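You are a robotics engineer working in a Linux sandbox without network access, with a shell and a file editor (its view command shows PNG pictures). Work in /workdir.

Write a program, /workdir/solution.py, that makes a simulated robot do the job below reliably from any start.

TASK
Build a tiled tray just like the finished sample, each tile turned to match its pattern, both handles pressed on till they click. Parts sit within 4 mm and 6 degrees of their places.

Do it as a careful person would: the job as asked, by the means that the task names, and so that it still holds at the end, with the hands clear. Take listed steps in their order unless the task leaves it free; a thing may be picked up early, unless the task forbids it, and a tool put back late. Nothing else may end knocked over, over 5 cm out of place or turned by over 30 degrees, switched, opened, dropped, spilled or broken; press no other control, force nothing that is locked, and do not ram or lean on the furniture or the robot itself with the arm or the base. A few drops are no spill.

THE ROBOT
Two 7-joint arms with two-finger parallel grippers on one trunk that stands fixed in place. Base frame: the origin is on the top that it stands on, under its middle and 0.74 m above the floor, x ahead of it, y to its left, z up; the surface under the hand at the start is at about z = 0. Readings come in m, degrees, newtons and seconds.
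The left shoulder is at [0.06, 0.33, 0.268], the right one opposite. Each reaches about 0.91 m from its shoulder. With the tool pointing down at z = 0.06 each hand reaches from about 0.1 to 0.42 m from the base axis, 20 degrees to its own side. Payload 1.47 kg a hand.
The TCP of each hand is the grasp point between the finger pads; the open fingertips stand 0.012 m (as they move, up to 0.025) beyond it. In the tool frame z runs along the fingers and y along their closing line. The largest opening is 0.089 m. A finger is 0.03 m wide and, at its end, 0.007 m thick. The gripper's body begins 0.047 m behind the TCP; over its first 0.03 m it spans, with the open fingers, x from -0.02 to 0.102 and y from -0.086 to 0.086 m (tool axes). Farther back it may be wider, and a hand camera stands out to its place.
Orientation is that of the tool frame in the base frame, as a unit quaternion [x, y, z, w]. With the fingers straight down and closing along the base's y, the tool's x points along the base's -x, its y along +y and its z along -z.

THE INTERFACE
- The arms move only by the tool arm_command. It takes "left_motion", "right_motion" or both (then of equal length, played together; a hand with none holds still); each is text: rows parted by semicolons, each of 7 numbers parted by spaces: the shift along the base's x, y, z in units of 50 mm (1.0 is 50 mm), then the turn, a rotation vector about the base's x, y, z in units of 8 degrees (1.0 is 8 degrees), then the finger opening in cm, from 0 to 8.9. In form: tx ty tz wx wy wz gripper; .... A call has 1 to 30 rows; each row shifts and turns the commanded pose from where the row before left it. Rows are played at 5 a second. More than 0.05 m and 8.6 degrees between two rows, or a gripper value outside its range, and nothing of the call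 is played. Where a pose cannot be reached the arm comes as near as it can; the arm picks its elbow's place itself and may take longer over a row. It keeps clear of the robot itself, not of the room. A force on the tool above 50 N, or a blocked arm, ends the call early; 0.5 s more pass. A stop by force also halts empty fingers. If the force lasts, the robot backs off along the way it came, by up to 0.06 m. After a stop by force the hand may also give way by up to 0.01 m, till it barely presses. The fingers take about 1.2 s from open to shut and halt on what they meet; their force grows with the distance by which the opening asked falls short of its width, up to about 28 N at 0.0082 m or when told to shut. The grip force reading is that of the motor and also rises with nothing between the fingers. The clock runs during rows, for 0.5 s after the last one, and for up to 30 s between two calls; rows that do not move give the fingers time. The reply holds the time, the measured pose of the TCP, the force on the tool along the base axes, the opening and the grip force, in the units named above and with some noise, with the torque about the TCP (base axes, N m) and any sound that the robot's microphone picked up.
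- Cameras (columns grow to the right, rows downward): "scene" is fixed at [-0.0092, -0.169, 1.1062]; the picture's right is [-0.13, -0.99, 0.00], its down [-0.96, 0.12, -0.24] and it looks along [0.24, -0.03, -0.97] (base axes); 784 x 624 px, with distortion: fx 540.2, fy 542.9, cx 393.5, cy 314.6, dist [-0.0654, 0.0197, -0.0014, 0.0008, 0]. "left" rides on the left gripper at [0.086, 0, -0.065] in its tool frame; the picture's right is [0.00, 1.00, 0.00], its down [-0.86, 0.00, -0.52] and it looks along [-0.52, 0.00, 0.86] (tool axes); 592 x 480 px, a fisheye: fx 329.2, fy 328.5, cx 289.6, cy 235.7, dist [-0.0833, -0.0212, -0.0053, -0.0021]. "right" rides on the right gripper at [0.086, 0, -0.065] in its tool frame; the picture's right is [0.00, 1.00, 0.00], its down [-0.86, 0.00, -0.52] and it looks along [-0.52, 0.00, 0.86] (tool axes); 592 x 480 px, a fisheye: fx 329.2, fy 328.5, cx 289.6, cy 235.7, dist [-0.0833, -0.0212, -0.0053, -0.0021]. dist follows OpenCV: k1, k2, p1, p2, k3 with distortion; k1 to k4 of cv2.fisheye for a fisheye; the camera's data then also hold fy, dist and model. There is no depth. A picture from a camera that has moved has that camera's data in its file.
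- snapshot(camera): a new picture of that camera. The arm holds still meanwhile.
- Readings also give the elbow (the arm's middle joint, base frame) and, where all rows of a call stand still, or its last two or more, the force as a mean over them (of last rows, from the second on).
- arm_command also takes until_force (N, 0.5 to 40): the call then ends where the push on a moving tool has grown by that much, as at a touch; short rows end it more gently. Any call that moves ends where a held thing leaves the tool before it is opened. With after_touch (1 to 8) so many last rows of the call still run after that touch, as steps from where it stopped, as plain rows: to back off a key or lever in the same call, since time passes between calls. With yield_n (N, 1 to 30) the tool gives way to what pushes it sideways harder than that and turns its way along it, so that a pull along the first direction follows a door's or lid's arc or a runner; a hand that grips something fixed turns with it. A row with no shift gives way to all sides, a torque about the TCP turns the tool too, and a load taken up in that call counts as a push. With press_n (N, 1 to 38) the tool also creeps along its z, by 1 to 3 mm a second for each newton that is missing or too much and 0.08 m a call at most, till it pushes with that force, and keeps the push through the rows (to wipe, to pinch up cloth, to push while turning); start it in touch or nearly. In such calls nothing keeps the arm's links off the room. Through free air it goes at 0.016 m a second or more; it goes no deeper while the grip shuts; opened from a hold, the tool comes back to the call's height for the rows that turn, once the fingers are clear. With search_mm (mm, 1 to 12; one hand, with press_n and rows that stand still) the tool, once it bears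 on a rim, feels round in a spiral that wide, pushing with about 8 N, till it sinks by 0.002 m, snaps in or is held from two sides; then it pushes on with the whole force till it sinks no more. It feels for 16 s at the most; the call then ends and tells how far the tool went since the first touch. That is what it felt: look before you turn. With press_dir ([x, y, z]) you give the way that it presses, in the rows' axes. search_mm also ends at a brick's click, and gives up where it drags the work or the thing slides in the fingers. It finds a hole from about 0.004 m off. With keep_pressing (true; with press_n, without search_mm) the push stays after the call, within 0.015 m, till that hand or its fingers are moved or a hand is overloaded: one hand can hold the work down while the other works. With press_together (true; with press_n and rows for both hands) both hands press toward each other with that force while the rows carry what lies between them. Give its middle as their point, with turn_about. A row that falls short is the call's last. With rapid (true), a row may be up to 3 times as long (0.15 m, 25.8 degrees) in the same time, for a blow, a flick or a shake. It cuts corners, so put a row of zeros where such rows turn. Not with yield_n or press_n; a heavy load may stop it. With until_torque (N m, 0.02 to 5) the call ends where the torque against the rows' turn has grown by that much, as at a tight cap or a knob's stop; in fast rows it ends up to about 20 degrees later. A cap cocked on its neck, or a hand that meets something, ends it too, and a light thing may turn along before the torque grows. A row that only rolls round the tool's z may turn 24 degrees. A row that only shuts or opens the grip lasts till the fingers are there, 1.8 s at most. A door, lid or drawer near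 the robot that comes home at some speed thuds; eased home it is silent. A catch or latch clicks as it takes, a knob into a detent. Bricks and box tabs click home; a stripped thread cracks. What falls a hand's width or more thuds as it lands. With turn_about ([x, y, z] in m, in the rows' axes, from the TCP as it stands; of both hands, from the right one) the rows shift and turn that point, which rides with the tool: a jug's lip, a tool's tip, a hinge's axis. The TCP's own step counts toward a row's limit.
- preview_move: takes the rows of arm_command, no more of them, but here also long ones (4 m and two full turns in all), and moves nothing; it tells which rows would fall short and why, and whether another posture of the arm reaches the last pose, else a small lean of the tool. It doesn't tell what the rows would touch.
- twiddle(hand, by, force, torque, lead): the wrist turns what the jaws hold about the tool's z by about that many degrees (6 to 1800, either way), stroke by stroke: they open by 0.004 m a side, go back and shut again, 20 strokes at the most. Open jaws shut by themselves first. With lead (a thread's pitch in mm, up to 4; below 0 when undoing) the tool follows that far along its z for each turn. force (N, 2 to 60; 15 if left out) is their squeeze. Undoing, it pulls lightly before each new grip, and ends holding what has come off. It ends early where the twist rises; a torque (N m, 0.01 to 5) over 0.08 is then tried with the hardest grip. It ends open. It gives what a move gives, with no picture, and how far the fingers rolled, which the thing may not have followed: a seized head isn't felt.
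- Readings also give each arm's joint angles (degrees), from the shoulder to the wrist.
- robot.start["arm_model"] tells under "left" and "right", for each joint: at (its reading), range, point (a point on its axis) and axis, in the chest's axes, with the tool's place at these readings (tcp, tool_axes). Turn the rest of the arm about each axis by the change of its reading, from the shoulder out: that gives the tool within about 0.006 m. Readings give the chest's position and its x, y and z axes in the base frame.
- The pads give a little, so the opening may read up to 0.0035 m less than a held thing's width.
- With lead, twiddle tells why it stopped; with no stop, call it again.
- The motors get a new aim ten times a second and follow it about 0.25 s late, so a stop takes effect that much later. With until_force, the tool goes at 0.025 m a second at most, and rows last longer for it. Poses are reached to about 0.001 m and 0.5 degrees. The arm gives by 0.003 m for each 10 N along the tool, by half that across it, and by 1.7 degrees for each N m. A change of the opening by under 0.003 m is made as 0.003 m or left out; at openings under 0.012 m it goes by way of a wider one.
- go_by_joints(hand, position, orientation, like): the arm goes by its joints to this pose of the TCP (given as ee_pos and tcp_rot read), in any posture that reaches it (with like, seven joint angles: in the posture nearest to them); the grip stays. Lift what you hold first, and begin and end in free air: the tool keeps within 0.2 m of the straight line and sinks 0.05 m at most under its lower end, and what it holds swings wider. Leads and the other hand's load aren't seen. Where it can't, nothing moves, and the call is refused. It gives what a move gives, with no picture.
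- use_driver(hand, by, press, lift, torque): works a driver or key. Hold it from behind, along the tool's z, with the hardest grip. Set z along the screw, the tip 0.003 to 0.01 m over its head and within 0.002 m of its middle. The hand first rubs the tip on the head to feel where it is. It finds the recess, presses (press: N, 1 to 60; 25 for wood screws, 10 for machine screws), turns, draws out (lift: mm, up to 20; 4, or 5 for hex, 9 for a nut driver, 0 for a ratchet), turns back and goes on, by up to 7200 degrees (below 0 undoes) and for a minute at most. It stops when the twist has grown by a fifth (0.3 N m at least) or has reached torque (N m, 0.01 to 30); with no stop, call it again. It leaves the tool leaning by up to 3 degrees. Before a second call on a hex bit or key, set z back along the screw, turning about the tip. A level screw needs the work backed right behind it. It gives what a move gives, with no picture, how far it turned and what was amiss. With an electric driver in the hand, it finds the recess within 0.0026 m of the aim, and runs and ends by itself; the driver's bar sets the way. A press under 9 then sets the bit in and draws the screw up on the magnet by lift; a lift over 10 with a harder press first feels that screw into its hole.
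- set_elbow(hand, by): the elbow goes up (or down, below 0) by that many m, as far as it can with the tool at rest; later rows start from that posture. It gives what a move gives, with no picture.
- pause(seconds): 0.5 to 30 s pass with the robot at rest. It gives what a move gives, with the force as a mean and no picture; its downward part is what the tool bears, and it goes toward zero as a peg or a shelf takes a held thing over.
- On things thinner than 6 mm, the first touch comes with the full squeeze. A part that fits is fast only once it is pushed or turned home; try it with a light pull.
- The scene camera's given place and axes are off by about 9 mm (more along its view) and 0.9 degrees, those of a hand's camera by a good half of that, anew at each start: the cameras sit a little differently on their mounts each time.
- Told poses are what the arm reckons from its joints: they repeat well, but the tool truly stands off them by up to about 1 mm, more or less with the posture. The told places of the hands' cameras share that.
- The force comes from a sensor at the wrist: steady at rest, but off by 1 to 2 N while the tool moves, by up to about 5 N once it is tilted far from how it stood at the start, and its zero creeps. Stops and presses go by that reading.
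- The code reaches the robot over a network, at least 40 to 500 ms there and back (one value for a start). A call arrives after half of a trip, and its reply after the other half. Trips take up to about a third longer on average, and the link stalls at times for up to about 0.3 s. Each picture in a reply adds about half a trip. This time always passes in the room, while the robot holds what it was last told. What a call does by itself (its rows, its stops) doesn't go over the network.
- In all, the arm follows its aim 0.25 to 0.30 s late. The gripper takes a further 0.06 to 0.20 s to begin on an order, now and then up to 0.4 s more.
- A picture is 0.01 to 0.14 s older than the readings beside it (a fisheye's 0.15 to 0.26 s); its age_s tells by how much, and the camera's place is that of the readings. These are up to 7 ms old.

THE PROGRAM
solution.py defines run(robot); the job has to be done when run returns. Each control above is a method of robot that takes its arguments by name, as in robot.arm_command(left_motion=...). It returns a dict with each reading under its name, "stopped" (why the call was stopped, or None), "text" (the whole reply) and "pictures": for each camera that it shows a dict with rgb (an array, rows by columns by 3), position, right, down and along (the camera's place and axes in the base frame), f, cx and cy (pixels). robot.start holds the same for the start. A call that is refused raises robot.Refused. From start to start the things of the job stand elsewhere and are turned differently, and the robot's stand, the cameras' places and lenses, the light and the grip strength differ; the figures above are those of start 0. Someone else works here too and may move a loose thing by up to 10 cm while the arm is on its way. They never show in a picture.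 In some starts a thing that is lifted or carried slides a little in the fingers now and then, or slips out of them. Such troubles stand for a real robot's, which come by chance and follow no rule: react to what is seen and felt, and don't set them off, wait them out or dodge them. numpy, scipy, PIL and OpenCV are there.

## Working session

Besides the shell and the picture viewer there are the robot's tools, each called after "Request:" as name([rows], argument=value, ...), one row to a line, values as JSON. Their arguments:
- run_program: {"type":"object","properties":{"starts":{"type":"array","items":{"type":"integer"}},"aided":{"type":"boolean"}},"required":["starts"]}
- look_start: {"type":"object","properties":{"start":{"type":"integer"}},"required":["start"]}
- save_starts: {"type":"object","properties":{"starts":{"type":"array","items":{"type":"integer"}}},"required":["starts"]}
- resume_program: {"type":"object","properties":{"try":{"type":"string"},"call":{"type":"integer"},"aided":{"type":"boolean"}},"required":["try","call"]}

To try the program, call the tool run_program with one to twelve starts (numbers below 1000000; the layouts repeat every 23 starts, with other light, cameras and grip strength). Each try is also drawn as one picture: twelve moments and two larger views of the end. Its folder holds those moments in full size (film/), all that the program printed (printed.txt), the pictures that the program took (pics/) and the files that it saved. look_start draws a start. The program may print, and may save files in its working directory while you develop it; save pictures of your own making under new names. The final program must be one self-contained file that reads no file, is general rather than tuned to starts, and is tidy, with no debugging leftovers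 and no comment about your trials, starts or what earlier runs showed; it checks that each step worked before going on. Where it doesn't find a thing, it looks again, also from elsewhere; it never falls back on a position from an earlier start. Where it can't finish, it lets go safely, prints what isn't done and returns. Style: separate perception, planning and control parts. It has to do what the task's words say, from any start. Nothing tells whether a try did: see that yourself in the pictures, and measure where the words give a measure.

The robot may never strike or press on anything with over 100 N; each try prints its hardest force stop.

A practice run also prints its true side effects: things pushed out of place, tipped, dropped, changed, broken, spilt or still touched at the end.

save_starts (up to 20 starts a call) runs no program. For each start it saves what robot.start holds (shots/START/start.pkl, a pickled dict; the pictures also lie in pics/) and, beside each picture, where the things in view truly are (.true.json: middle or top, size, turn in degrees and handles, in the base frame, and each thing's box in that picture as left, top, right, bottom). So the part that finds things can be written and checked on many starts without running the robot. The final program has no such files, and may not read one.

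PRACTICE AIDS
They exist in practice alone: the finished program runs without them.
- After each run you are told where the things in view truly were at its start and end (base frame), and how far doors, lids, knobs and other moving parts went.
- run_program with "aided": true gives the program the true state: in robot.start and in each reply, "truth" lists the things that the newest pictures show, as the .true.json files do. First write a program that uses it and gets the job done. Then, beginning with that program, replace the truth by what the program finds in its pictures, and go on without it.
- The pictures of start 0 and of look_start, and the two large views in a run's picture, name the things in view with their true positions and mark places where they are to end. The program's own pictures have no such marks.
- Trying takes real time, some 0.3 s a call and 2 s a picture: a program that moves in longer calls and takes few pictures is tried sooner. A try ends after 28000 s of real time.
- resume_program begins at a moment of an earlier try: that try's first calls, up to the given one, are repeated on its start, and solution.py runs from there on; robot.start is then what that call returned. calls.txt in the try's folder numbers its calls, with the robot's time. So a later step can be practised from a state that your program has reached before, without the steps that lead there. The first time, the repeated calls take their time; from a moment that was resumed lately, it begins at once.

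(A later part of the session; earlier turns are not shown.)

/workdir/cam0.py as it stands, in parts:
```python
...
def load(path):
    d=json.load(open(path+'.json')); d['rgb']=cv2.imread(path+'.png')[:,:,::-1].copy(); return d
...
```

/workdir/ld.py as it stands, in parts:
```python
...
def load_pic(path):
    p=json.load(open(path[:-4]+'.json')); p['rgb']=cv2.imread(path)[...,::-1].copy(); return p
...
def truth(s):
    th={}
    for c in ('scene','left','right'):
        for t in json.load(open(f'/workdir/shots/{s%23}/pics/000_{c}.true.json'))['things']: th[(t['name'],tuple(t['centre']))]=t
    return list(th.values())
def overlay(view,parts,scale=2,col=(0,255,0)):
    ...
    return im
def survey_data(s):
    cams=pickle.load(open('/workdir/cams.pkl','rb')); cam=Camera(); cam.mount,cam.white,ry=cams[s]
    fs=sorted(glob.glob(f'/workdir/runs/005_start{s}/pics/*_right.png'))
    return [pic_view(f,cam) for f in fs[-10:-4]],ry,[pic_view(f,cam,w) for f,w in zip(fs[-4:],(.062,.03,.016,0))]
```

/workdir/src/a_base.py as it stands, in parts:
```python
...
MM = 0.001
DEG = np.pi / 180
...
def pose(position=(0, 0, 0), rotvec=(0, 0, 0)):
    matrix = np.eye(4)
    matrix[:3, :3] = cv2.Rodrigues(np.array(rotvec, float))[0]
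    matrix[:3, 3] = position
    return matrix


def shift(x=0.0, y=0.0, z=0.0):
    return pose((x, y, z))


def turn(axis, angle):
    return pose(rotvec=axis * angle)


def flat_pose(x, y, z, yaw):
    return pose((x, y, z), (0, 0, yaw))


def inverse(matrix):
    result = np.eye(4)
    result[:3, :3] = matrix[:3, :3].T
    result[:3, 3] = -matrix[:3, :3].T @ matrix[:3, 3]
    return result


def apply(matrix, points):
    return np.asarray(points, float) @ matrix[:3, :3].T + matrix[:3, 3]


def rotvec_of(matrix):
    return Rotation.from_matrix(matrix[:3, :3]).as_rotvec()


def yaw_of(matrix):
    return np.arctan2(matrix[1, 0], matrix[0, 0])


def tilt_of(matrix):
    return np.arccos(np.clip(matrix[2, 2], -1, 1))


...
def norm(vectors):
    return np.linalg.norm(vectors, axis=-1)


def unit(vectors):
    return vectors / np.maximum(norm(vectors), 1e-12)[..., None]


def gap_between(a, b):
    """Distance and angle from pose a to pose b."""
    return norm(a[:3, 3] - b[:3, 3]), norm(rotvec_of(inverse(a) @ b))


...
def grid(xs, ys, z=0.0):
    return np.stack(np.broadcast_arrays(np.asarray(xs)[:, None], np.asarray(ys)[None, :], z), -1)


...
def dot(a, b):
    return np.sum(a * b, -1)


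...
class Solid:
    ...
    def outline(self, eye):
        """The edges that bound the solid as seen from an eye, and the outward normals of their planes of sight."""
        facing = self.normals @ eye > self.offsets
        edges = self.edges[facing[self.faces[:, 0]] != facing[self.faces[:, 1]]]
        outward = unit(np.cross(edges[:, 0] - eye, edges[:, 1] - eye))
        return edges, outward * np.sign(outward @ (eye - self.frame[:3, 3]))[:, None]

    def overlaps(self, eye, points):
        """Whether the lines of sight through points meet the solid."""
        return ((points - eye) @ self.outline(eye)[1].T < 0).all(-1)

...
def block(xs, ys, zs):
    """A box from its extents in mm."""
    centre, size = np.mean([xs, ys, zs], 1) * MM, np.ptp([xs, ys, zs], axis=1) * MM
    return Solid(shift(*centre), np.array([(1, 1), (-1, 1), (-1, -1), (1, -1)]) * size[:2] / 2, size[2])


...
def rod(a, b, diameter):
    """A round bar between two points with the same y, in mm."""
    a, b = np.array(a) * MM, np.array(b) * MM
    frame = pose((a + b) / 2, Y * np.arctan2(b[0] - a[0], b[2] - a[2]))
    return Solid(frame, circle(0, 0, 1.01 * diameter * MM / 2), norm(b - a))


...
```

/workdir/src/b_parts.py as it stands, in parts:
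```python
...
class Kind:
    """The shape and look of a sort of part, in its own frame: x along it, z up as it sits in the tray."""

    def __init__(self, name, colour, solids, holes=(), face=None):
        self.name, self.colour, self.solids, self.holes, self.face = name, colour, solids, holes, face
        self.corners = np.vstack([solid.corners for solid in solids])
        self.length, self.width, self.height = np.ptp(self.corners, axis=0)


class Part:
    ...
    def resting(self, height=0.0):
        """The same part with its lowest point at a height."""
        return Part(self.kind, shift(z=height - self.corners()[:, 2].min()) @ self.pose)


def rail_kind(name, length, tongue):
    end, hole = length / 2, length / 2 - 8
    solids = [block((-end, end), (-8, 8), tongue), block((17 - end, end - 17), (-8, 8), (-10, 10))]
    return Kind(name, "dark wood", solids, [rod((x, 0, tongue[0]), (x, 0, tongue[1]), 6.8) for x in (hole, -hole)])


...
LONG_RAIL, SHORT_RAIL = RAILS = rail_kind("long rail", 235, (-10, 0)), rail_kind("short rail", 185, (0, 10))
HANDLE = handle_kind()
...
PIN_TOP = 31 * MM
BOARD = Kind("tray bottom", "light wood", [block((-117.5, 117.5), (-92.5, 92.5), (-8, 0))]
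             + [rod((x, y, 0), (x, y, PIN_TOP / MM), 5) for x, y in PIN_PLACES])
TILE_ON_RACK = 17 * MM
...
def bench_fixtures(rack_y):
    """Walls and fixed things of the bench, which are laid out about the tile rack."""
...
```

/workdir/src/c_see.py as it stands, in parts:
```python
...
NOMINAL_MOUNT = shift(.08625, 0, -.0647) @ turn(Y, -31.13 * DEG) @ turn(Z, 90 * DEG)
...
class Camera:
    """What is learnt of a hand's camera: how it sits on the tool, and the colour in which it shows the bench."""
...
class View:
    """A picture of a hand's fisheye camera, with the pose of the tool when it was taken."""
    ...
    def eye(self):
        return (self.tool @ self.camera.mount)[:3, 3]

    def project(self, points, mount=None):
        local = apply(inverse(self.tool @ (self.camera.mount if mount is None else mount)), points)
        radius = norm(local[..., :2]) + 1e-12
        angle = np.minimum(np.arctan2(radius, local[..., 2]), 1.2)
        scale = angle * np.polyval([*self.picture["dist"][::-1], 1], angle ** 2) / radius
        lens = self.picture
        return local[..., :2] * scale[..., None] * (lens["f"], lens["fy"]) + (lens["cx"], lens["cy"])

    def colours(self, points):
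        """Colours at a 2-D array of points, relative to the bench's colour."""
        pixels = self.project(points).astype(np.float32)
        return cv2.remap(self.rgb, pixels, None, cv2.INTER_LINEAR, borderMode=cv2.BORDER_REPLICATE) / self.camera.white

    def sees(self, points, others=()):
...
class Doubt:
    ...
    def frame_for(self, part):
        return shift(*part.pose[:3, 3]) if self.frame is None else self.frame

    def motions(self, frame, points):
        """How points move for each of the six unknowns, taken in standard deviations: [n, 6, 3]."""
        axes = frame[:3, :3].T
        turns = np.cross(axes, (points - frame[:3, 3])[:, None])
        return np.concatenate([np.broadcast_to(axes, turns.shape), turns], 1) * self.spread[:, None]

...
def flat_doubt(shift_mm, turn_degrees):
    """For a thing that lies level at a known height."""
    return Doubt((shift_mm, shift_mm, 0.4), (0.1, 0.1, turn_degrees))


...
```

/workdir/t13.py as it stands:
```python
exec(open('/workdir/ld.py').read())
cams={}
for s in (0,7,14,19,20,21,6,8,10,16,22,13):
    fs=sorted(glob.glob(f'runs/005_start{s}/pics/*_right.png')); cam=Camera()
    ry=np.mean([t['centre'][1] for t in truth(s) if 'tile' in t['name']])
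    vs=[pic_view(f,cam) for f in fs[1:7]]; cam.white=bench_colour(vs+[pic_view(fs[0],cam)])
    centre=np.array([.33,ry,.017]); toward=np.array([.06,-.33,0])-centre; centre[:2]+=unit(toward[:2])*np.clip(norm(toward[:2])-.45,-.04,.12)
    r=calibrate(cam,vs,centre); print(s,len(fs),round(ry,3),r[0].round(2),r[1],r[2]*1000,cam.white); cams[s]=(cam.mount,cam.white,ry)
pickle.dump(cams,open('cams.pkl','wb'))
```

View /workdir/view/a.jpg

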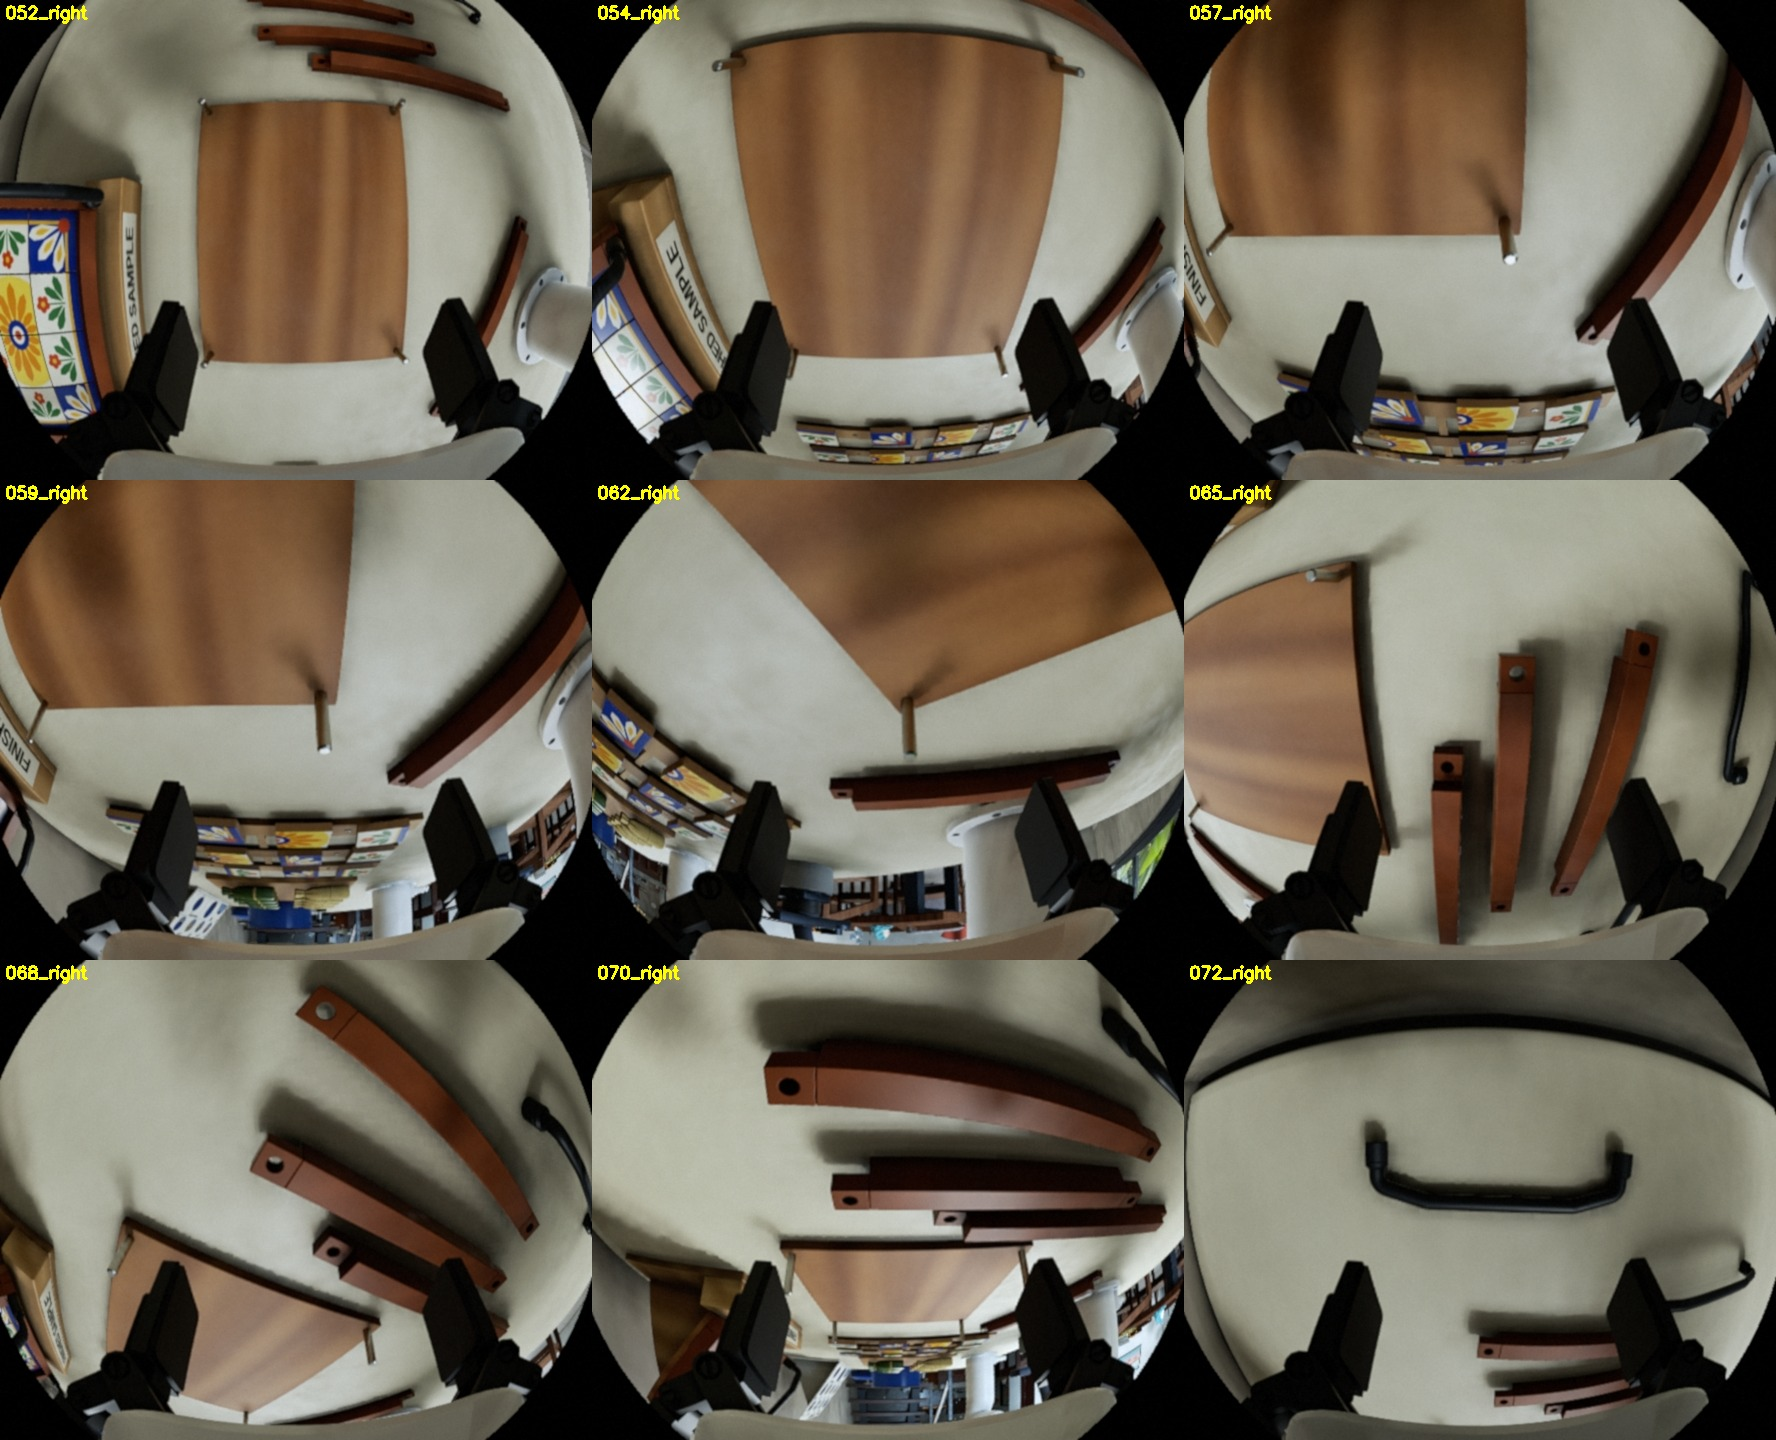

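```bash
cd /workdir && cat > t14.py <<'E'
exec(open('/workdir/ld.py').read())
L=pickle.load(open('runs/004_start0/log.pkl','rb'))
last=None; A=[]
for e in L:
    r=e[-1] if isinstance(e,(tuple,list)) else e
    if not isinstance(r,dict): continue
    if 'right_ee_pos' in r: last=r
    if r.get('pictures') and 'right' in r['pictures']:
        p=r['pictures']['right']; T=pose(last['right_ee_pos'],Rotation.from_quat(last['right_tcp_rot']).as_rotvec())
        C=np.eye(4); C[:3,:3]=Rotation.from_matrix(np.array([p['right'],p['down'],p['along']]).T).as_matrix(); C[:3,3]=p['position']
        T2=C@inverse(NOMINAL_MOUNT); A.append((T,T2))
        print(round(yaw_of(T)/DEG),T[:3,3]*1000,'dp base',(T2[:3,3]-T[:3,3])*1000,'rot base',rotvec_of(T2@inverse(T))*1000,'tool',rotvec_of(inverse(T)@T2)*1000)
print(last['right_tcp_rot'],p['right'],p['position'])
E
python t14.py
```

```text
Traceback (most recent call last):
  File "/workdir/t14.py", line 13, in <module>
    print(last['right_tcp_rot'],p['right'],p['position'])
                                ^
NameError: name 'p' is not defined. Did you mean: 'np'?
```

```bash
cd /workdir && python - <<'E'
import pickle
L=pickle.load(open('runs/004_start0/log.pkl','rb'))
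print(type(L),len(L)); e=L[1] if isinstance(L,list) else L
print(type(e), e.keys() if isinstance(e,dict) else [type(x) for x in e])
for k,v in (e.items() if isinstance(e,dict) else enumerate(e)): print(k,str(v)[:300])
E
```

```text
<class 'list'> 100
<class 'tuple'> [<class 'str'>, <class 'str'>, <class 'numpy.ndarray'>, <class 'numpy.ndarray'>, <class 'dict'>]
0 move
1 right
2 [ 0.35 -0.55  0.25]
3 [-0.5        0.8660254  0.         0.       ]
4 {'stopped': None, 'text': "t: 7.4\nleft_ee_pos: [0.3002, 0.3993, 0.3002]\nleft_tcp_rot: [-0.423, 0.906, -0.001, 0.0]\nleft_contact_force: [0.0, 0.2, 0.0]\nleft_torque: [-0.03, 0.0, -0.01]\nleft_gripper_width: 0.0888\nleft_gripper_force: 0.0\nleft_joint angles: [14.1, -50.1, -19.9, 142.1, -15.0, 86.3
```

```bash
cd /workdir && cat > t14.py <<'E'
exec(open('/workdir/ld.py').read())
L=pickle.load(open('runs/004_start0/log.pkl','rb'))
last=None; A=[]
for e in L:
  for r in e:
    if not isinstance(r,dict): continue
    if 'right_ee_pos' in r: last=r
    p=r if 'rgb' in r else (r.get('pictures') or {}).get('right')
    if p and last:
        T=pose(last['right_ee_pos'],Rotation.from_quat(last['right_tcp_rot']).as_rotvec())
        C=np.eye(4); C[:3,:3]=Rotation.from_matrix(np.array([p['right'],p['down'],p['along']]).T).as_matrix(); C[:3,3]=p['position']
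        T2=C@inverse(NOMINAL_MOUNT); A.append((T,T2))
        print(round(yaw_of(T)/DEG),T[:3,3]*1000,'dp base',(T2[:3,3]-T[:3,3])*1000,'rot base',rotvec_of(T2@inverse(T))*1000,'tool',rotvec_of(inverse(T)@T2)*1000)
print(last['right_tcp_rot'])
E
python t14.py
```

```text
-45 [303.  -23.2 160.1] dp base [-2.66  0.05  0.1 ] rot base [0.84 2.03 0.33] tool [-0.56 -2.03 -0.72]
-90 [330.6 -79.4 123.1] dp base [-2.3   0.16  0.18] rot base [ 0.04 -0.17 -1.22] tool [ 0.17 -0.04  1.22]
-90 [330.3 -48.3  72.4] dp base [-2.44  0.49  0.08] rot base [ 0.71 -0.31  0.08] tool [ 0.32 -0.71 -0.08]
-45 [328.4 -49.   71.9] dp base [-2.24  0.14  0.29] rot base [ 1.3  -0.76  0.23] tool [ 1.45 -0.38 -0.23]
0 [328.5 -50.7  71.9] dp base [-2.59  0.35 -0.12] rot base [ 0.08  0.12 -0.18] tool [ 0.08 -0.12  0.18]
45 [328.8 -52.1  71.8] dp base [-2.48  0.43 -0.04] rot base [-0.38  0.66 -0.57] tool [ 0.2  -0.74  0.57]
90 [330.  -52.8  71.6] dp base [-2.36  0.35 -0.2 ] rot base [-0.01 -0.1  -0.73] tool [-0.1  -0.01  0.73]
135 [331.9 -52.8  72. ] dp base [-2.51  0.49  0.03] rot base [0.84 0.32 0.65] tool [-0.37  0.82 -0.65]
160 [333.2 -51.8  71.8] dp base [-2.48  0.58  0.39] rot base [-0.95 -0.72 -1.91] tool [ 0.64 -1.01  1.91]
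135 [357.5 -77.1 160.8] dp base [-2.4   0.1   0.08] rot base [-1.36 -0.85 -1.13] tool [-0.27 -1.56  1.16]
90 [329.4 -88.8 100.5] dp base [-1.94  0.37  0.03] rot base [0.59 0.39 1.63] tool [ 1.17  0.59 -1.2 ]
45 [370.7 -10.4 113.3] dp base [-2.25  0.41  0.  ] rot base [ 0.72 -0.49  0.91] tool [-0.06  0.86 -0.92]
0 [345.1 -50.9 204.6] dp base [-2.64  0.27  0.11] rot base [-0.88 -0.21  0.86] tool [-0.62  0.21 -1.07]
-90 [330.7 -11.1 100.7] dp base [-2.29  0.08  0.07] rot base [-0.35 -0.37  1.73] tool [ 1.2   0.35 -1.29]
-90 [285.2 -19.2  59.6] dp base [-2.47  0.24  0.22] rot base [-0.26  0.39 -1.3 ] tool [-0.83  0.26  1.08]
-90 [370.2 -19.7  59.3] dp base [-2.49  0.21  0.1 ] rot base [ 1.08 -0.21 -0.11] tool [ 0.16 -1.08  0.17]
-90 [366.5  66.7  59.5] dp base [-2.4   0.21  0.1 ] rot base [ 1.08 -0.22  0.09] tool [ 0.25 -1.08 -0.01]
-90 [ 370.3 -391.4  180.9] dp base [-2.73  0.49  0.05] rot base [1.22 0.24 0.37] tool [-0.01 -1.22 -0.44]
-90 [ 369.7 -448.2  107. ] dp base [-2.39  0.51 -0.02] rot base [-0.55  1.25  0.43] tool [-1.25  0.54 -0.43]
-90 [ 286.8 -312.1   76.1] dp base [-2.26  0.09  0.35] rot base [0.6  0.36 0.85] tool [-0.36 -0.6  -0.85]
-90 [ 286.8 -331.    77.4] dp base [-2.51  0.26  0.15] rot base [0.6  0.35 1.45] tool [-0.81 -0.6  -1.25]
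-30 [ 291.7 -328.6   77.6] dp base [-2.51  0.15  0.19] rot base [-0.54  1.84 -0.02] tool [-1.31 -1.32  0.48]
0 [ 363.8 -619.6   81.1] dp base [-2.43  0.54  0.12] rot base [0.85 0.97 1.2 ] tool [ 1.06 -0.97 -1.01]
-60 [ 376.8 -613.    74.7] dp base [-2.64  0.39  0.06] rot base [-0.33  1.39  0.97] tool [-1.36 -0.41 -0.97]
-90 [ 381.1 -646.1   77.8] dp base [-2.26  0.03  0.26] rot base [-1.99  0.12  1.99] tool [-0.93  2.   -1.76]
-90 [ 421.1 -791.3  127.4] dp base [-2.66  0.21 -0.13] rot base [ 1.62  2.8  -1.44] tool [-3.14 -1.62  0.34]
-90 [ 421.1 -801.5   64.8] dp base [-2.42  0.5   0.6 ] rot base [-1.9  -0.11  1.91] tool [ 0.1   1.9  -1.92]
-40 [ 437.3 -823.1   88. ] dp base [-2.43  0.37  0.58] rot base [ 1.38 -0.07 -0.07] tool [ 1.1  -0.84 -0.1 ]
-116 [ 420.1 -829.8   96.3] dp base [-2.64  0.33  0.29] rot base [-0.45 -0.32 -2.33] tool [1.12 0.27 2.1 ]
-90 [ 230.9 -747.1  127.1] dp base [-2.18 -0.19  0.15] rot base [-0.15  0.91  0.11] tool [-0.91  0.14 -0.1 ]
-90 [ 229.1 -779.9  108.3] dp base [-2.12  0.16  0.04] rot base [-1.12 -0.7  -1.01] tool [1.1  1.11 0.58]
-150 [ 193.4 -751.8  118. ] dp base [-2.64  0.19  0.44] rot base [0.04 0.33 0.91] tool [-0.41  0.27 -0.83]
[-0.002, 1.0, -0.002, 0.002]
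```

```bash
cd /workdir && cat > src/c_shape.py <<'E'
# ======================================================================================
# Perception: wooden parts and handles, by their outlines
# ======================================================================================

def colour_level(colour, rgb):
    """Rises by about 1 from the bench into a part of that colour, and is above 0 only within one."""
    if colour == "black":
        return np.log(0.3 / (rgb.max(-1) + 0.02)) / 0.6
    redness = np.log((rgb[..., 0] + 0.03) / (rgb[..., 1] + 0.03))
    return (redness - (0.3 if colour == "dark wood" else 0.12)) / 0.16


def outline_points(view, part, others):
    """Points on a part's outline that a view shows against something unlike it, and their outward normals."""
    eye = apply(inverse(part.pose), view.eye)
    edges, normals = (np.concatenate(found) for found in zip(*(solid.outline(eye) for solid in part.kind.plain)))
    spans = norm(unit(edges[:, 0] - eye) - unit(edges[:, 1] - eye)) * view.focal
    counts = np.ceil((spans - 2.5) / 6).astype(int)
    shares = np.concatenate([(np.arange(count) + 0.5) / max(count, 1) for count in counts])[:, None]
    edges, normals = np.repeat(edges, counts, 0), np.repeat(normals, counts, 0) @ part.pose[:3, :3].T
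    points = apply(part.pose, edges[:, 0] + shares * (edges[:, 1] - edges[:, 0]))
    beside = points + normals * 2.5 * norm(points - view.eye)[:, None] / view.focal
    others = [other for other in others if other is not part]
    keep = view.sees(beside, others)
    for other in [part] + [other for other in others if other.kind.colour == part.kind.colour]:
        eye, sights = apply(inverse(other.pose), view.eye), apply(inverse(other.pose), beside)
        for solid in other.kind.solids:
            keep &= ~solid.overlaps(eye, sights)
    return points[keep], normals[keep]


class Profiles:
    """The picture across the expected outlines of some parts, at half-pixel steps from inside to outside."""

    def __init__(self, views, parts, others, doubt, frame, reach):
        self.offsets = np.arange(-2 * reach - 8, 2 * reach + 9) / 2
        rows = [self._sample(view, part, list(others) + parts, doubt, frame) for view in views for part in parts]
        self.effects, self.steps, self.slopes, self.noise = (np.concatenate(column) for column in zip(*rows))

    def _sample(self, view, part, others, doubt, frame):
        points, normals = outline_points(view, part, others)
        if not len(points):
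            return np.zeros((0, 6)), np.zeros((0, len(self.offsets))), np.zeros((0, len(self.offsets))), np.zeros(0)
        pixels = view.project(points)
        along = unit(view.project(points + 0.1 * MM * np.cross(normals, unit(points - view.eye))) - pixels)
        across = along[:, ::-1] * (1, -1)
        gain = dot(view.project(points + 0.1 * MM * normals) - pixels, across) / (0.1 * MM)
        across, gain = across * np.sign(gain)[:, None], abs(gain)
        lines = pixels[:, None] + self.offsets[:, None] * across[:, None]
        rgb = np.mean([view.colours_at(lines + aside * along[:, None]) for aside in (-1.2, 0, 1.2)], 0)
        level = colour_level(part.kind.colour, rgb)
        inside, outside = np.roll(level, 4, 1), np.roll(level, -4, 1)
        steps = np.clip(inside - outside, 0, 1) * np.clip(1 + 2 * inside, 0, 1)
        steps[:, :4] = steps[:, -4:] = 0
        effects = dot(doubt.motions(frame, points), normals[:, None]) * gain[:, None]
        # An edge that faces downward borders on its own shadow and is less sure.
        return effects, steps, norm(np.gradient(rgb, axis=1)), np.where(normals[:, 2] < -0.05, 2.0, 0.5)

    def search(self, unknowns, scale):
        """The change of the unknowns, among random ones, that puts most of the outline on a step in colour."""
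        tries = np.random.default_rng(0).normal(size=(2500, 6)) * scale * np.linspace(0, 1.6, 2500)[:, None] ** 0.5
        blur = 0.5 + 0.15 * scale * np.sqrt(np.mean(np.sum(self.effects ** 2, 1)))
        steps = cv2.GaussianBlur(self.steps, (0, 1), 2 * blur).ravel()
        width = len(self.offsets)
        columns = np.clip(np.round(2 * tries @ self.effects.T) + width // 2, 0, width - 1).astype(int)
        support = steps[columns + np.arange(len(self.effects)) * width] @ self.leverage().sum(1)
        return tries[np.argmax(support * (1 - 0.01 * np.sum((tries + unknowns) ** 2, 1)))]

    def leverage(self):
        """Each point's share in fixing each of the unknowns that matter."""
        squares = self.effects ** 2
        squares = squares[:, squares.max(0) > 0.15 * np.median(np.sort(squares.max(0))[-3:])]
        return squares / squares.sum(0)

    def refine(self, unknowns):
        """The change of the unknowns that puts the outline on the sharpest edges nearby."""
        evidence = self.slopes * self.steps * np.exp(-(self.offsets / 3) ** 2)
        rows, peak = np.arange(len(evidence)), np.clip(evidence.argmax(1), 1, len(self.offsets) - 2)
        before, top, after = (self.slopes[rows, peak + k] for k in (-1, 0, 1))
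        found = self.offsets[peak] + np.clip((after - before) / (4 * np.maximum(2 * top - before - after, 1e-6)), -.4, .4)
        trust, change = self.steps[rows, peak] * np.minimum(top / 0.04, 1) / self.noise ** 2 / 4, np.zeros(6)
        for scale in (4, 2, 1, 1):
            weights = trust / (1 + ((found - self.effects @ change) / (scale * self.noise)) ** 2)
            weighted = self.effects.T * weights
            change = np.linalg.solve(weighted @ self.effects + np.eye(6), weighted @ found - unknowns)
        return change

    def match(self):
        """The share of the outline that lies on a step in colour, for the unknown that is worst supported."""
        hits = self.steps[:, abs(self.offsets) <= 1].max(1)
        return (hits @ self.leverage()).min()


def fit_outlines(views, parts, doubt, others=()):
    """Moves some parts as one till their outlines match the pictures. Gives the change and how well they match."""
    frame, unknowns = doubt.frame_for(parts[0]), np.zeros(6)
    others = [other for other in others if other not in parts]
    for scale in (1, 0.7, 0.25, 0, 0, None):
        change = doubt.change(frame, unknowns)
        moved = [Part(part.kind, change @ part.pose) for part in parts]
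        profiles = Profiles(views, moved, others, doubt, frame, int(50 * (scale or 0)) + 3)
        if len(profiles.steps) < 15:
            return np.eye(4), 0.0
        if scale is None:
            return change, profiles.match()
        unknowns += profiles.search(unknowns, scale) if scale else profiles.refine(unknowns)


def footprint_guesses(views, model, centre, reach, others, count):
    """Where a resting part's footprint stands out in its colour, within reach of a point; the likeliest first."""
    step, half = 3 * MM, int(0.16 / (3 * MM))
    spread = np.arange(-int(reach / step) - half, int(reach / step) + half + 1) * step
    points = grid(centre[0] + spread, centre[1] + spread, model.pose[2, 3])
    shown, seen = 0, 0.2
    for view in views:
        sees = cv2.resize(np.float32(view.sees(points[1::3, 1::3], others)), points.shape[:2])
        shown = shown + sees * np.clip(0.5 + colour_level(model.kind.colour, view.colours(points)), 0, 1)
        seen = seen + sees
    shown = np.float32(shown / seen)
    models, scores = [Part(model.kind, turn(Z, yaw) @ model.pose) for yaw in np.arange(0, 360, 4) * DEG], []
    for turned in models:
        inside = np.zeros((2 * half + 1, 2 * half + 1), np.float32)
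        for solid in turned.kind.plain:
            hull = cv2.convexHull(np.int32((apply(turned.pose, solid.corners)[:, 1::-1] / step + half) * 16))
            cv2.fillConvexPoly(inside, hull, 1, shift=4)
        inside = cv2.erode(inside, np.ones((2, 2)))
        around = cv2.dilate(inside, np.ones((9, 9))) - cv2.dilate(inside, np.ones((5, 5)))
        scores.append(cv2.matchTemplate(shown, inside / inside.sum() - around / around.sum(), cv2.TM_CCORR))
    scores, points = np.array(scores), points[half:-half, half:-half]
    best = scores.max(0)
    peaks = np.argwhere((best > 0.2) & (best == cv2.dilate(best, np.ones((7, 7)))))
    return [Part(model.kind, shift(*points[i, j, :2]) @ models[scores[:, i, j].argmax()].pose)
            for i, j in sorted(peaks, key=lambda peak: -best[tuple(peak)])[:count]]


E
python - <<'E'
import re
p='/workdir/src/c_see.py'; s=open(p).read()
s=s.replace('''    def colours(self, points):
        """Colours at a 2-D array of points, relative to the bench's colour."""
        pixels = self.project(points).astype(np.float32)
        return cv2.remap(self.rgb, pixels, None, cv2.INTER_LINEAR, borderMode=cv2.BORDER_REPLICATE) / self.camera.white
''','''    def colours_at(self, pixels):
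        """Colours at a 2-D array of pixels, relative to the bench's colour."""
        rgb = cv2.remap(self.rgb, np.float32(pixels), None, cv2.INTER_LINEAR, borderMode=cv2.BORDER_REPLICATE)
        return rgb / self.camera.white

    def colours(self, points):
        return self.colours_at(self.project(points))
''')
open(p,'w').write(s)
p='/workdir/src/b_parts.py'; s=open(p).read()
s=s.replace('''    def __init__(self, name, colour, solids, holes=(), face=None):
        self.name, self.colour, self.solids, self.holes, self.face = name, colour, solids, holes, face
        self.corners = np.vstack([solid.corners for solid in solids])''','''    def __init__(self, name, colour, plain, shiny=(), face=None):
        self.name, self.colour, self.face = name, colour, face
        self.plain, self.solids = plain, [*plain, *shiny]
        self.corners = np.vstack([solid.corners for solid in self.solids])''')
s=s.replace('''    end, hole = length / 2, length / 2 - 8
    solids = [block((-end, end), (-8, 8), tongue), block((17 - end, end - 17), (-8, 8), (-10, 10))]
    return Kind(name, "dark wood", solids, [rod((x, 0, tongue[0]), (x, 0, tongue[1]), 6.8) for x in (hole, -hole)])''','''    end = length / 2
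    return Kind(name, "dark wood", [block((17 - end, end - 17), (-8, 8), (-10, 10)), block((-end, end), (-8, 8), tongue)])''')
s=s.replace('''[block((-117.5, 117.5), (-92.5, 92.5), (-8, 0))]
             + [rod''','''[block((-117.5, 117.5), (-92.5, 92.5), (-8, 0))],
             [rod''')
open(p,'w').write(s)
p='/workdir/ld.py'; s=open(p).read()
s=s[:s.index('def survey_data')]+'''import re
def run5_views(s,cam):
    fs=sorted(glob.glob(f'/workdir/runs/005_start{s}/pics/*_right.png'))[1:]
    lines=open(f'/workdir/runs/005_start{s}/printed.txt').read().split('\\n')
    ps=[np.array(re.search(r'p\\[(.*?)\\]',lines[i-1]).group(1).split(),float)/1000 for i,l in enumerate(lines) if 'snap' in l and ' r p[' in lines[i-1]]
    assert len(ps)==len(fs)==16
    return [View(load_pic(f),cam,p,w) for f,p,w in zip(fs,ps,[.0888]*12+[.062,.03,.016,0])]
def survey_data(s):
    cams=pickle.load(open('/workdir/cams.pkl','rb')); cam=Camera(); cam.mount,cam.white,ry=cams[s]
    vs=run5_views(s,cam); return vs[6:12],ry,vs[12:]
def run4_views():
    cam=survey_data(0)[0][0].camera; last=None; vs=[]
    for e in pickle.load(open('/workdir/runs/004_start0/log.pkl','rb')):
        for r in e:
            if not isinstance(r,dict): continue
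            if 'right_ee_pos' in r: last=r
            p=r if 'rgb' in r else (r.get('pictures') or {}).get('right')
            if p and last: vs.append(View(p,cam,last['right_ee_pos'],last['right_gripper_width']))
    return vs
def show(part): return '%-11s %s yaw %7.2f tilt %5.1f'%(part.kind.name,part.pose[:3,3]*1000,yaw_of(part.pose)/DEG,tilt_of(part.pose)/DEG)
def sheet(name,ims,cols=3):
    ims=list(ims)
    while len(ims)%cols: ims.append(ims[0]*0)
    cv2.imwrite('/workdir/view/'+name,np.vstack([np.hstack(ims[i:i+cols]) for i in range(0,len(ims),cols)]),[1,93])
'''
open(p,'w').write(s)
E
sed -i 's/vs=\[pic_view(f,cam) for f in fs\[1:7\]\]/vs=run5_views(s,cam)[:6]/' t13.py; python t13.py | head -3
cat > t15.py <<'E'
exec(open('/workdir/ld.py').read())
for s in map(int,sys.argv[1:]):
    vs,ry,_=survey_data(s); t=time.time()
    bench=Part(Kind('bench','',bench_fixtures(ry)[2:]+[rod((60,y,0),(60,y,330),125) for y in (330,-330)]),np.eye(4))
    print(s,[(t['name'],t['centre'][:2],t['yaw']) for t in truth(s) if 'tile' not in t['name']])
    found=[]
    for kind,roll,n in ((BOARD,0,2),(LONG_RAIL,0,4),(SHORT_RAIL,0,6),(HANDLE,0,4),(HANDLE,90,4)):
        model=Part(kind,turn(X,roll*DEG)).resting()
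        for g in footprint_guesses(vs,model,np.array([.3,ry-.5,0]),.42,[bench],n):
            ch,m=fit_outlines(vs,[g],flat_doubt(4,2.5),[bench]); p=Part(kind,ch@g.pose)
            print('  ',show(p),'%.2f'%m,'moved %.1f %.1f'%(gap_between(p.pose,g.pose)[0]*1000,gap_between(p.pose,g.pose)[1]/DEG))
            if m>.5: found.append(p)
    print(time.time()-t)
    sheet('a.jpg',[overlay(v,found,1) for v in vs])
E
python t15.py 0
```

```text
0 17 -0.053 0.2 52 [-8.37 -0.31 -0.52 -2.96 -6.27  0.02 -0.04] [0.6  0.6  0.53]
7 17 0.349 0.35 31 [ 1.67 -7.45  3.21  0.66  9.49 -5.67  0.14] [0.66 0.59 0.49]
14 17 0.048 0.51 60 [ -3.66   1.41  -3.51  -0.68   5.99 -11.95   0.39] [0.64 0.59 0.49]
0 [('tray bottom', [0.368, -0.434], 91.0), ('long rail', [0.174, -0.343], -114.0), ('short rail', [0.32, -0.63], 0.0), ('long rail', [0.242, -0.591], -3.0)]
   tray bottom [ 368.94 -434.05    7.36] yaw   90.73 tilt   0.0 1.00 moved 3.5 1.3
   tray bottom [ 369.95 -523.9     7.5 ] yaw   90.44 tilt   0.0 0.39 moved 11.6 2.4
   long rail   [ 174.48 -343.57    9.74] yaw   66.18 tilt   0.0 0.99 moved 2.3 1.8
   long rail   [ 242.18 -591.11    9.74] yaw  177.11 tilt   0.0 0.97 moved 2.3 1.1
   long rail   [ 311.2  -681.61    9.78] yaw  173.58 tilt   0.0 0.35 moved 5.0 1.6
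   long rail   [ 340.71 -684.89    9.73] yaw  173.69 tilt   0.0 0.17 moved 5.6 1.7
   short rail  [ 166.16 -362.18    9.5 ] yaw   66.41 tilt   0.0 0.89 moved 2.3 2.4
   short rail  [ 335.49 -684.27    9.26] yaw  173.64 tilt   0.0 1.00 moved 3.7 1.6
   short rail  [ 183.09 -323.42    9.69] yaw   66.37 tilt   0.0 0.85 moved 1.5 1.6
   short rail  [ 320.4  -629.57    9.83] yaw   -0.02 tilt   0.0 1.00 moved 4.9 0.0
   short rail  [ 218.73 -589.78    9.37] yaw  177.07 tilt   0.0 0.48 moved 3.9 1.1
   short rail  [ 260.9  -591.92    9.6 ] yaw  176.98 tilt   0.0 0.51 moved 0.4 1.0
   handle      [ 212.91 -729.09   38.88] yaw    0.49 tilt   0.0 0.97 moved 3.3 0.5
   handle      [  48.84 -913.6    37.98] yaw   -0.81 tilt   0.0 0.05 moved 2.4 0.8
   handle      [ 182.73 -352.96   37.86] yaw   66.09 tilt   0.0 0.56 moved 6.5 1.9
   handle      [  71.51 -913.64   37.96] yaw   -0.32 tilt   0.0 0.05 moved 5.2 0.3
   handle      [ 412.12 -804.53    6.87] yaw  177.95 tilt  90.0 1.00 moved 3.5 2.0
   handle      [ 174.96 -375.8     7.17] yaw   64.73 tilt  90.0 0.52 moved 3.2 0.7
   handle      [ 197.32 -326.03    7.11] yaw   67.18 tilt  90.0 0.40 moved 1.4 0.8
   handle      [ 599.06 -923.35    7.04] yaw -179.80 tilt  90.0 0.09 moved 4.6 0.2
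2.4026529788970947
```

```bash
cd /workdir && python - <<'E'
p='/workdir/src/c_shape.py'; s=open(p).read()
s=s.replace('''    if colour == "black":
        return np.log(0.3 / (rgb.max(-1) + 0.02)) / 0.6
    redness = np.log((rgb[..., 0] + 0.03) / (rgb[..., 1] + 0.03))
    return (redness - (0.3 if colour == "dark wood" else 0.12)) / 0.16
''','''    redness = np.log((rgb[..., 0] + 0.03) / (rgb[..., 1] + 0.03))
    if colour == "black":
        return np.minimum(np.log(0.3 / (rgb.max(-1) + 0.02)) / 0.6, (0.4 - redness) / 0.16)
    return np.minimum((redness - (0.3 if colour == "dark wood" else 0.12)) / 0.16, 2.2)
''')
open(p,'w').write(s)
p='/workdir/src/c_see.py'; s=open(p).read()
s=s.replace("return shift(*part.pose[:3, 3]) if self.frame is None else self.frame","return flat_pose(*part.pose[:3, 3], yaw_of(part.pose)) if self.frame is None else self.frame")
open(p,'w').write(s)
E
cat > t15.py <<'E'
exec(open('/workdir/ld.py').read())
for s in map(int,sys.argv[1:]):
    vs,ry,_=survey_data(s); t=time.time()
    bench=Part(Kind('bench','',bench_fixtures(ry)[2:]+[rod((60,y,0),(60,y,330),125) for y in (330,-330)]),np.eye(4))
    T=[t for t in truth(s) if 'tile' not in t['name']]
    found=[]; out=[]
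    for kind,roll,n in ((BOARD,0,2),(LONG_RAIL,0,4),(SHORT_RAIL,0,7),(HANDLE,0,4),(HANDLE,90,4)):
        model=Part(kind,turn(X,roll*DEG)).resting(); o=[]
        for g in footprint_guesses(vs,model,np.array([.3,ry-.5,0]),.42,[bench],n):
            ch,m=fit_outlines(vs,[g],flat_doubt(4,2.5),[bench]); p=Part(kind,ch@g.pose)
            tt=[t for t in T if t['name']==kind.name and norm(p.pose[:2,3]-t['centre'][:2])<.006]
            o.append('%.2f'%m+('(%.1f,%.1f)'%tuple((p.pose[:2,3]-tt[0]['centre'][:2])*1000) if tt else ''))
            if m>.7: found.append(p)
        out.append(' '.join(o))
    print(s,' | '.join(out))
    sheet('s%d.jpg'%s,[overlay(v,found,1) for v in vs])
E
python t15.py 0 7 14 19 20 21 6 8 10 16 22 13
```

```text
0 1.00(0.9,-0.0) 0.27 | 0.99(0.5,-0.5) 0.97(0.2,-0.1) 0.31 0.13 | 0.55 1.00 0.48 0.99(0.4,0.5) 0.40 0.28 0.43 | 0.97 0.05 0.05 0.18 | 1.00 0.07 0.14 0.13
7 0.98(-0.2,-0.6) 0.12 | 1.00(-0.0,-0.2) 1.00(0.3,-0.1) 0.32 0.12 | 0.94(-0.5,-0.6) 0.37 0.33 0.32 0.45 0.97 0.49 | 0.06 0.08 0.04 0.07 | 1.00 1.00 0.07 0.14
14 0.96(0.7,-0.4) 0.31 | 0.87(1.1,0.2) 0.96(0.6,-0.1) 0.45 0.11 | 1.00 0.96(0.6,-0.1) 0.40 0.35 0.62 0.35 0.23 | 0.03 0.21 0.06 0.07 | 0.94 0.97 0.08 0.04
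19 0.98(-0.9,-0.6) 0.20 | 0.85(1.0,1.6) 0.95(-0.8,-2.7) 0.15 0.16 | 0.89 0.34 0.43 0.90(-0.1,0.1) 0.45 0.37 0.36 | 0.38 0.31 0.05 0.20 | 0.98 0.96 0.18 0.05
20 1.00(1.0,-0.3) 0.57 | 1.00(0.9,-0.2) 1.00(0.4,0.2) 0.10 0.08 | 1.00(0.3,-0.4) 1.00 0.62 0.43 0.47 0.54 0.42 | 0.28 0.29 0.38 0.25 | 0.26 0.08 0.13 0.08
21 0.95(-0.0,-0.7) 0.19 | 0.99(0.5,-0.5) 1.00(1.6,0.7) 0.31 0.38 | 0.96 0.99(0.3,0.8) 0.39 0.41 0.53 0.30 0.51 | 0.98 0.02 0.02 0.03 | 0.97 0.45 0.13 0.07
6 1.00(-0.1,-0.5) 0.14 | 0.99(0.9,-0.8) 0.99(-0.3,0.4) 0.07 0.18 | 0.40 0.43 0.95(0.1,0.6) 0.33 0.47 0.99 0.46 | 0.32 0.94 0.07 0.44 | 0.94 0.06 0.23 0.30
8 0.99(-0.0,0.5) 0.27 | 0.97(0.9,1.2) 1.00(-0.2,-0.7) 0.13 0.14 | 0.54 0.38 0.98 0.42 0.40 0.35 0.88(0.7,0.8) | 0.03 0.38 0.29 0.58 | 0.98 0.99 0.43 0.25
10 1.00(0.2,-0.0) 0.05 | 0.91(0.1,-0.8) 0.94(1.5,-0.6) 0.26 0.38 | 0.94 0.47 0.90(0.6,0.4) 0.43 0.38 0.42 0.32 | 0.21 0.85 0.16 0.24 | 0.92 0.11 0.14 0.08
16 1.00(0.7,-0.6) 0.04 | 0.99(-0.5,-0.0) 0.84(1.5,-0.9) 0.10 0.12 | 0.40 0.33 0.51 0.50 0.98(-0.6,-0.4) 0.98 0.37 | 0.22 0.32 0.25 0.37 | 0.95 0.76 0.36 0.45
22 0.99(0.4,-0.0) 0.30 | 0.97(-0.6,1.8) 1.00(-1.3,-0.0) 0.16 0.62 | 0.43 0.49 0.47 0.44 0.96(-2.0,0.1) 1.00 0.50 | 0.92 0.07 0.03 0.21 | 0.98 0.28 0.10 0.17
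13 0.97(0.8,0.4) 0.15 | 0.85(1.0,-0.8) 0.95(0.8,0.1) 0.35 0.34 | 0.92 0.55 0.41 0.92(0.4,0.2) 0.30 0.48 0.44 | 0.30 0.44 0.02 0.04 | 0.92 0.99 0.06 0.09
```

View /workdir/view/s20.jpg

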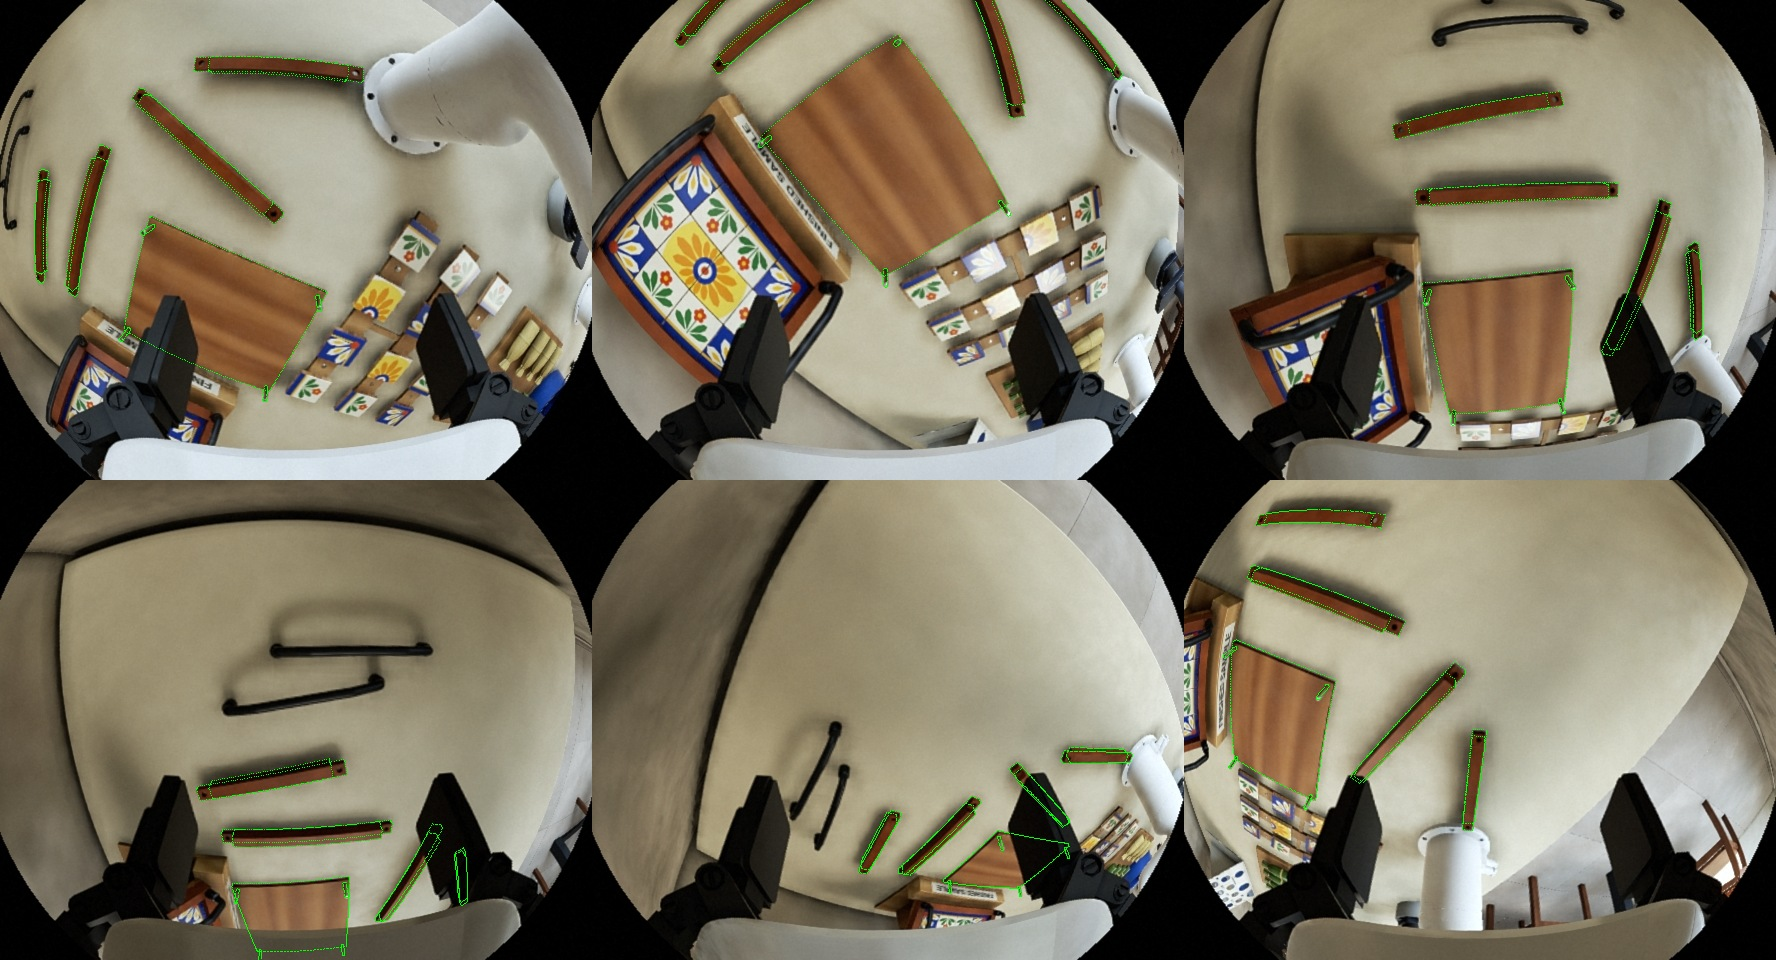

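```bash
cd /workdir && cat > t16.py <<'E'
exec(open('/workdir/ld.py').read())
vs,ry,_=survey_data(20)
ims=[]
for v in vs:
    rgb=v.rgb/v.camera.white
    ims.append(np.uint8(np.stack([np.clip(.5+colour_level(c,rgb)/2,0,1) for c in ('black','light wood','dark wood')],-1)*255))
sheet('a.jpg',ims)
print(vs[3].picture['rgb'][163:177,350], vs[3].camera.white)
for s in (0,7,14,19,20,21,6,8,10,16,22,13):
    vs,ry,_=survey_data(s); o=[]
    for v in vs:
        P=grid(np.arange(0,.72,.01),ry+np.arange(-.85,-.15,.01)); c=v.colours(P)[v.sees(P)]; c=c[c.sum(1)>np.quantile(c.sum(1),.45)]; m=np.median(c,0); o.append('%.2f/%.2f'%(m[1],np.log(m[0]/m[1])))
    print(s,*o)
E
python t16.py
```

```text
[[112 103  81]
 [103  96  77]
 [ 83  79  62]
 [ 32  30  20]
 [  5   4   0]
 [  6   5   4]
 [  7   8   7]
 [ 10  11  10]
 [ 18  18  18]
 [ 38  39  36]
 [ 61  62  57]
 [ 36  35  29]
 [ 52  49  38]
 [ 98  92  75]] [0.73 0.71 0.61]
0 1.00/0.00 0.92/0.00 1.11/-0.00 1.07/-0.01 1.00/-0.01 1.20/-0.00
7 0.83/0.02 0.80/0.03 0.86/0.02 0.98/0.02 1.00/0.02 0.93/0.02
14 1.01/-0.00 1.04/0.01 1.04/0.01 0.97/0.01 1.04/0.00 0.93/-0.01
19 0.91/0.02 0.83/0.04 0.84/0.03 0.89/0.03 0.91/0.03 0.97/0.02
20 0.94/-0.01 0.98/0.01 0.92/-0.01 0.84/0.02 0.96/0.00 1.01/-0.01
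21 0.97/0.00 0.85/0.01 0.89/0.00 0.99/-0.01 0.87/0.00 0.92/-0.01
6 1.01/-0.00 1.05/0.00 1.00/-0.01 1.05/-0.01 1.08/-0.01 1.07/-0.01
8 0.95/-0.02 0.96/0.00 1.02/-0.01 1.13/-0.02 0.86/-0.01 1.00/-0.02
10 1.05/-0.01 0.98/0.00 0.98/-0.00 1.06/-0.00 1.09/-0.01 0.99/-0.01
16 0.95/-0.01 0.88/0.00 1.07/-0.01 1.04/-0.02 0.97/-0.00 0.96/-0.00
22 0.98/-0.00 0.96/-0.00 1.05/-0.01 1.01/-0.01 1.05/-0.00 1.02/-0.01
13 0.98/0.00 0.94/0.00 1.03/0.01 0.95/0.01 0.94/0.00 0.96/0.00
```

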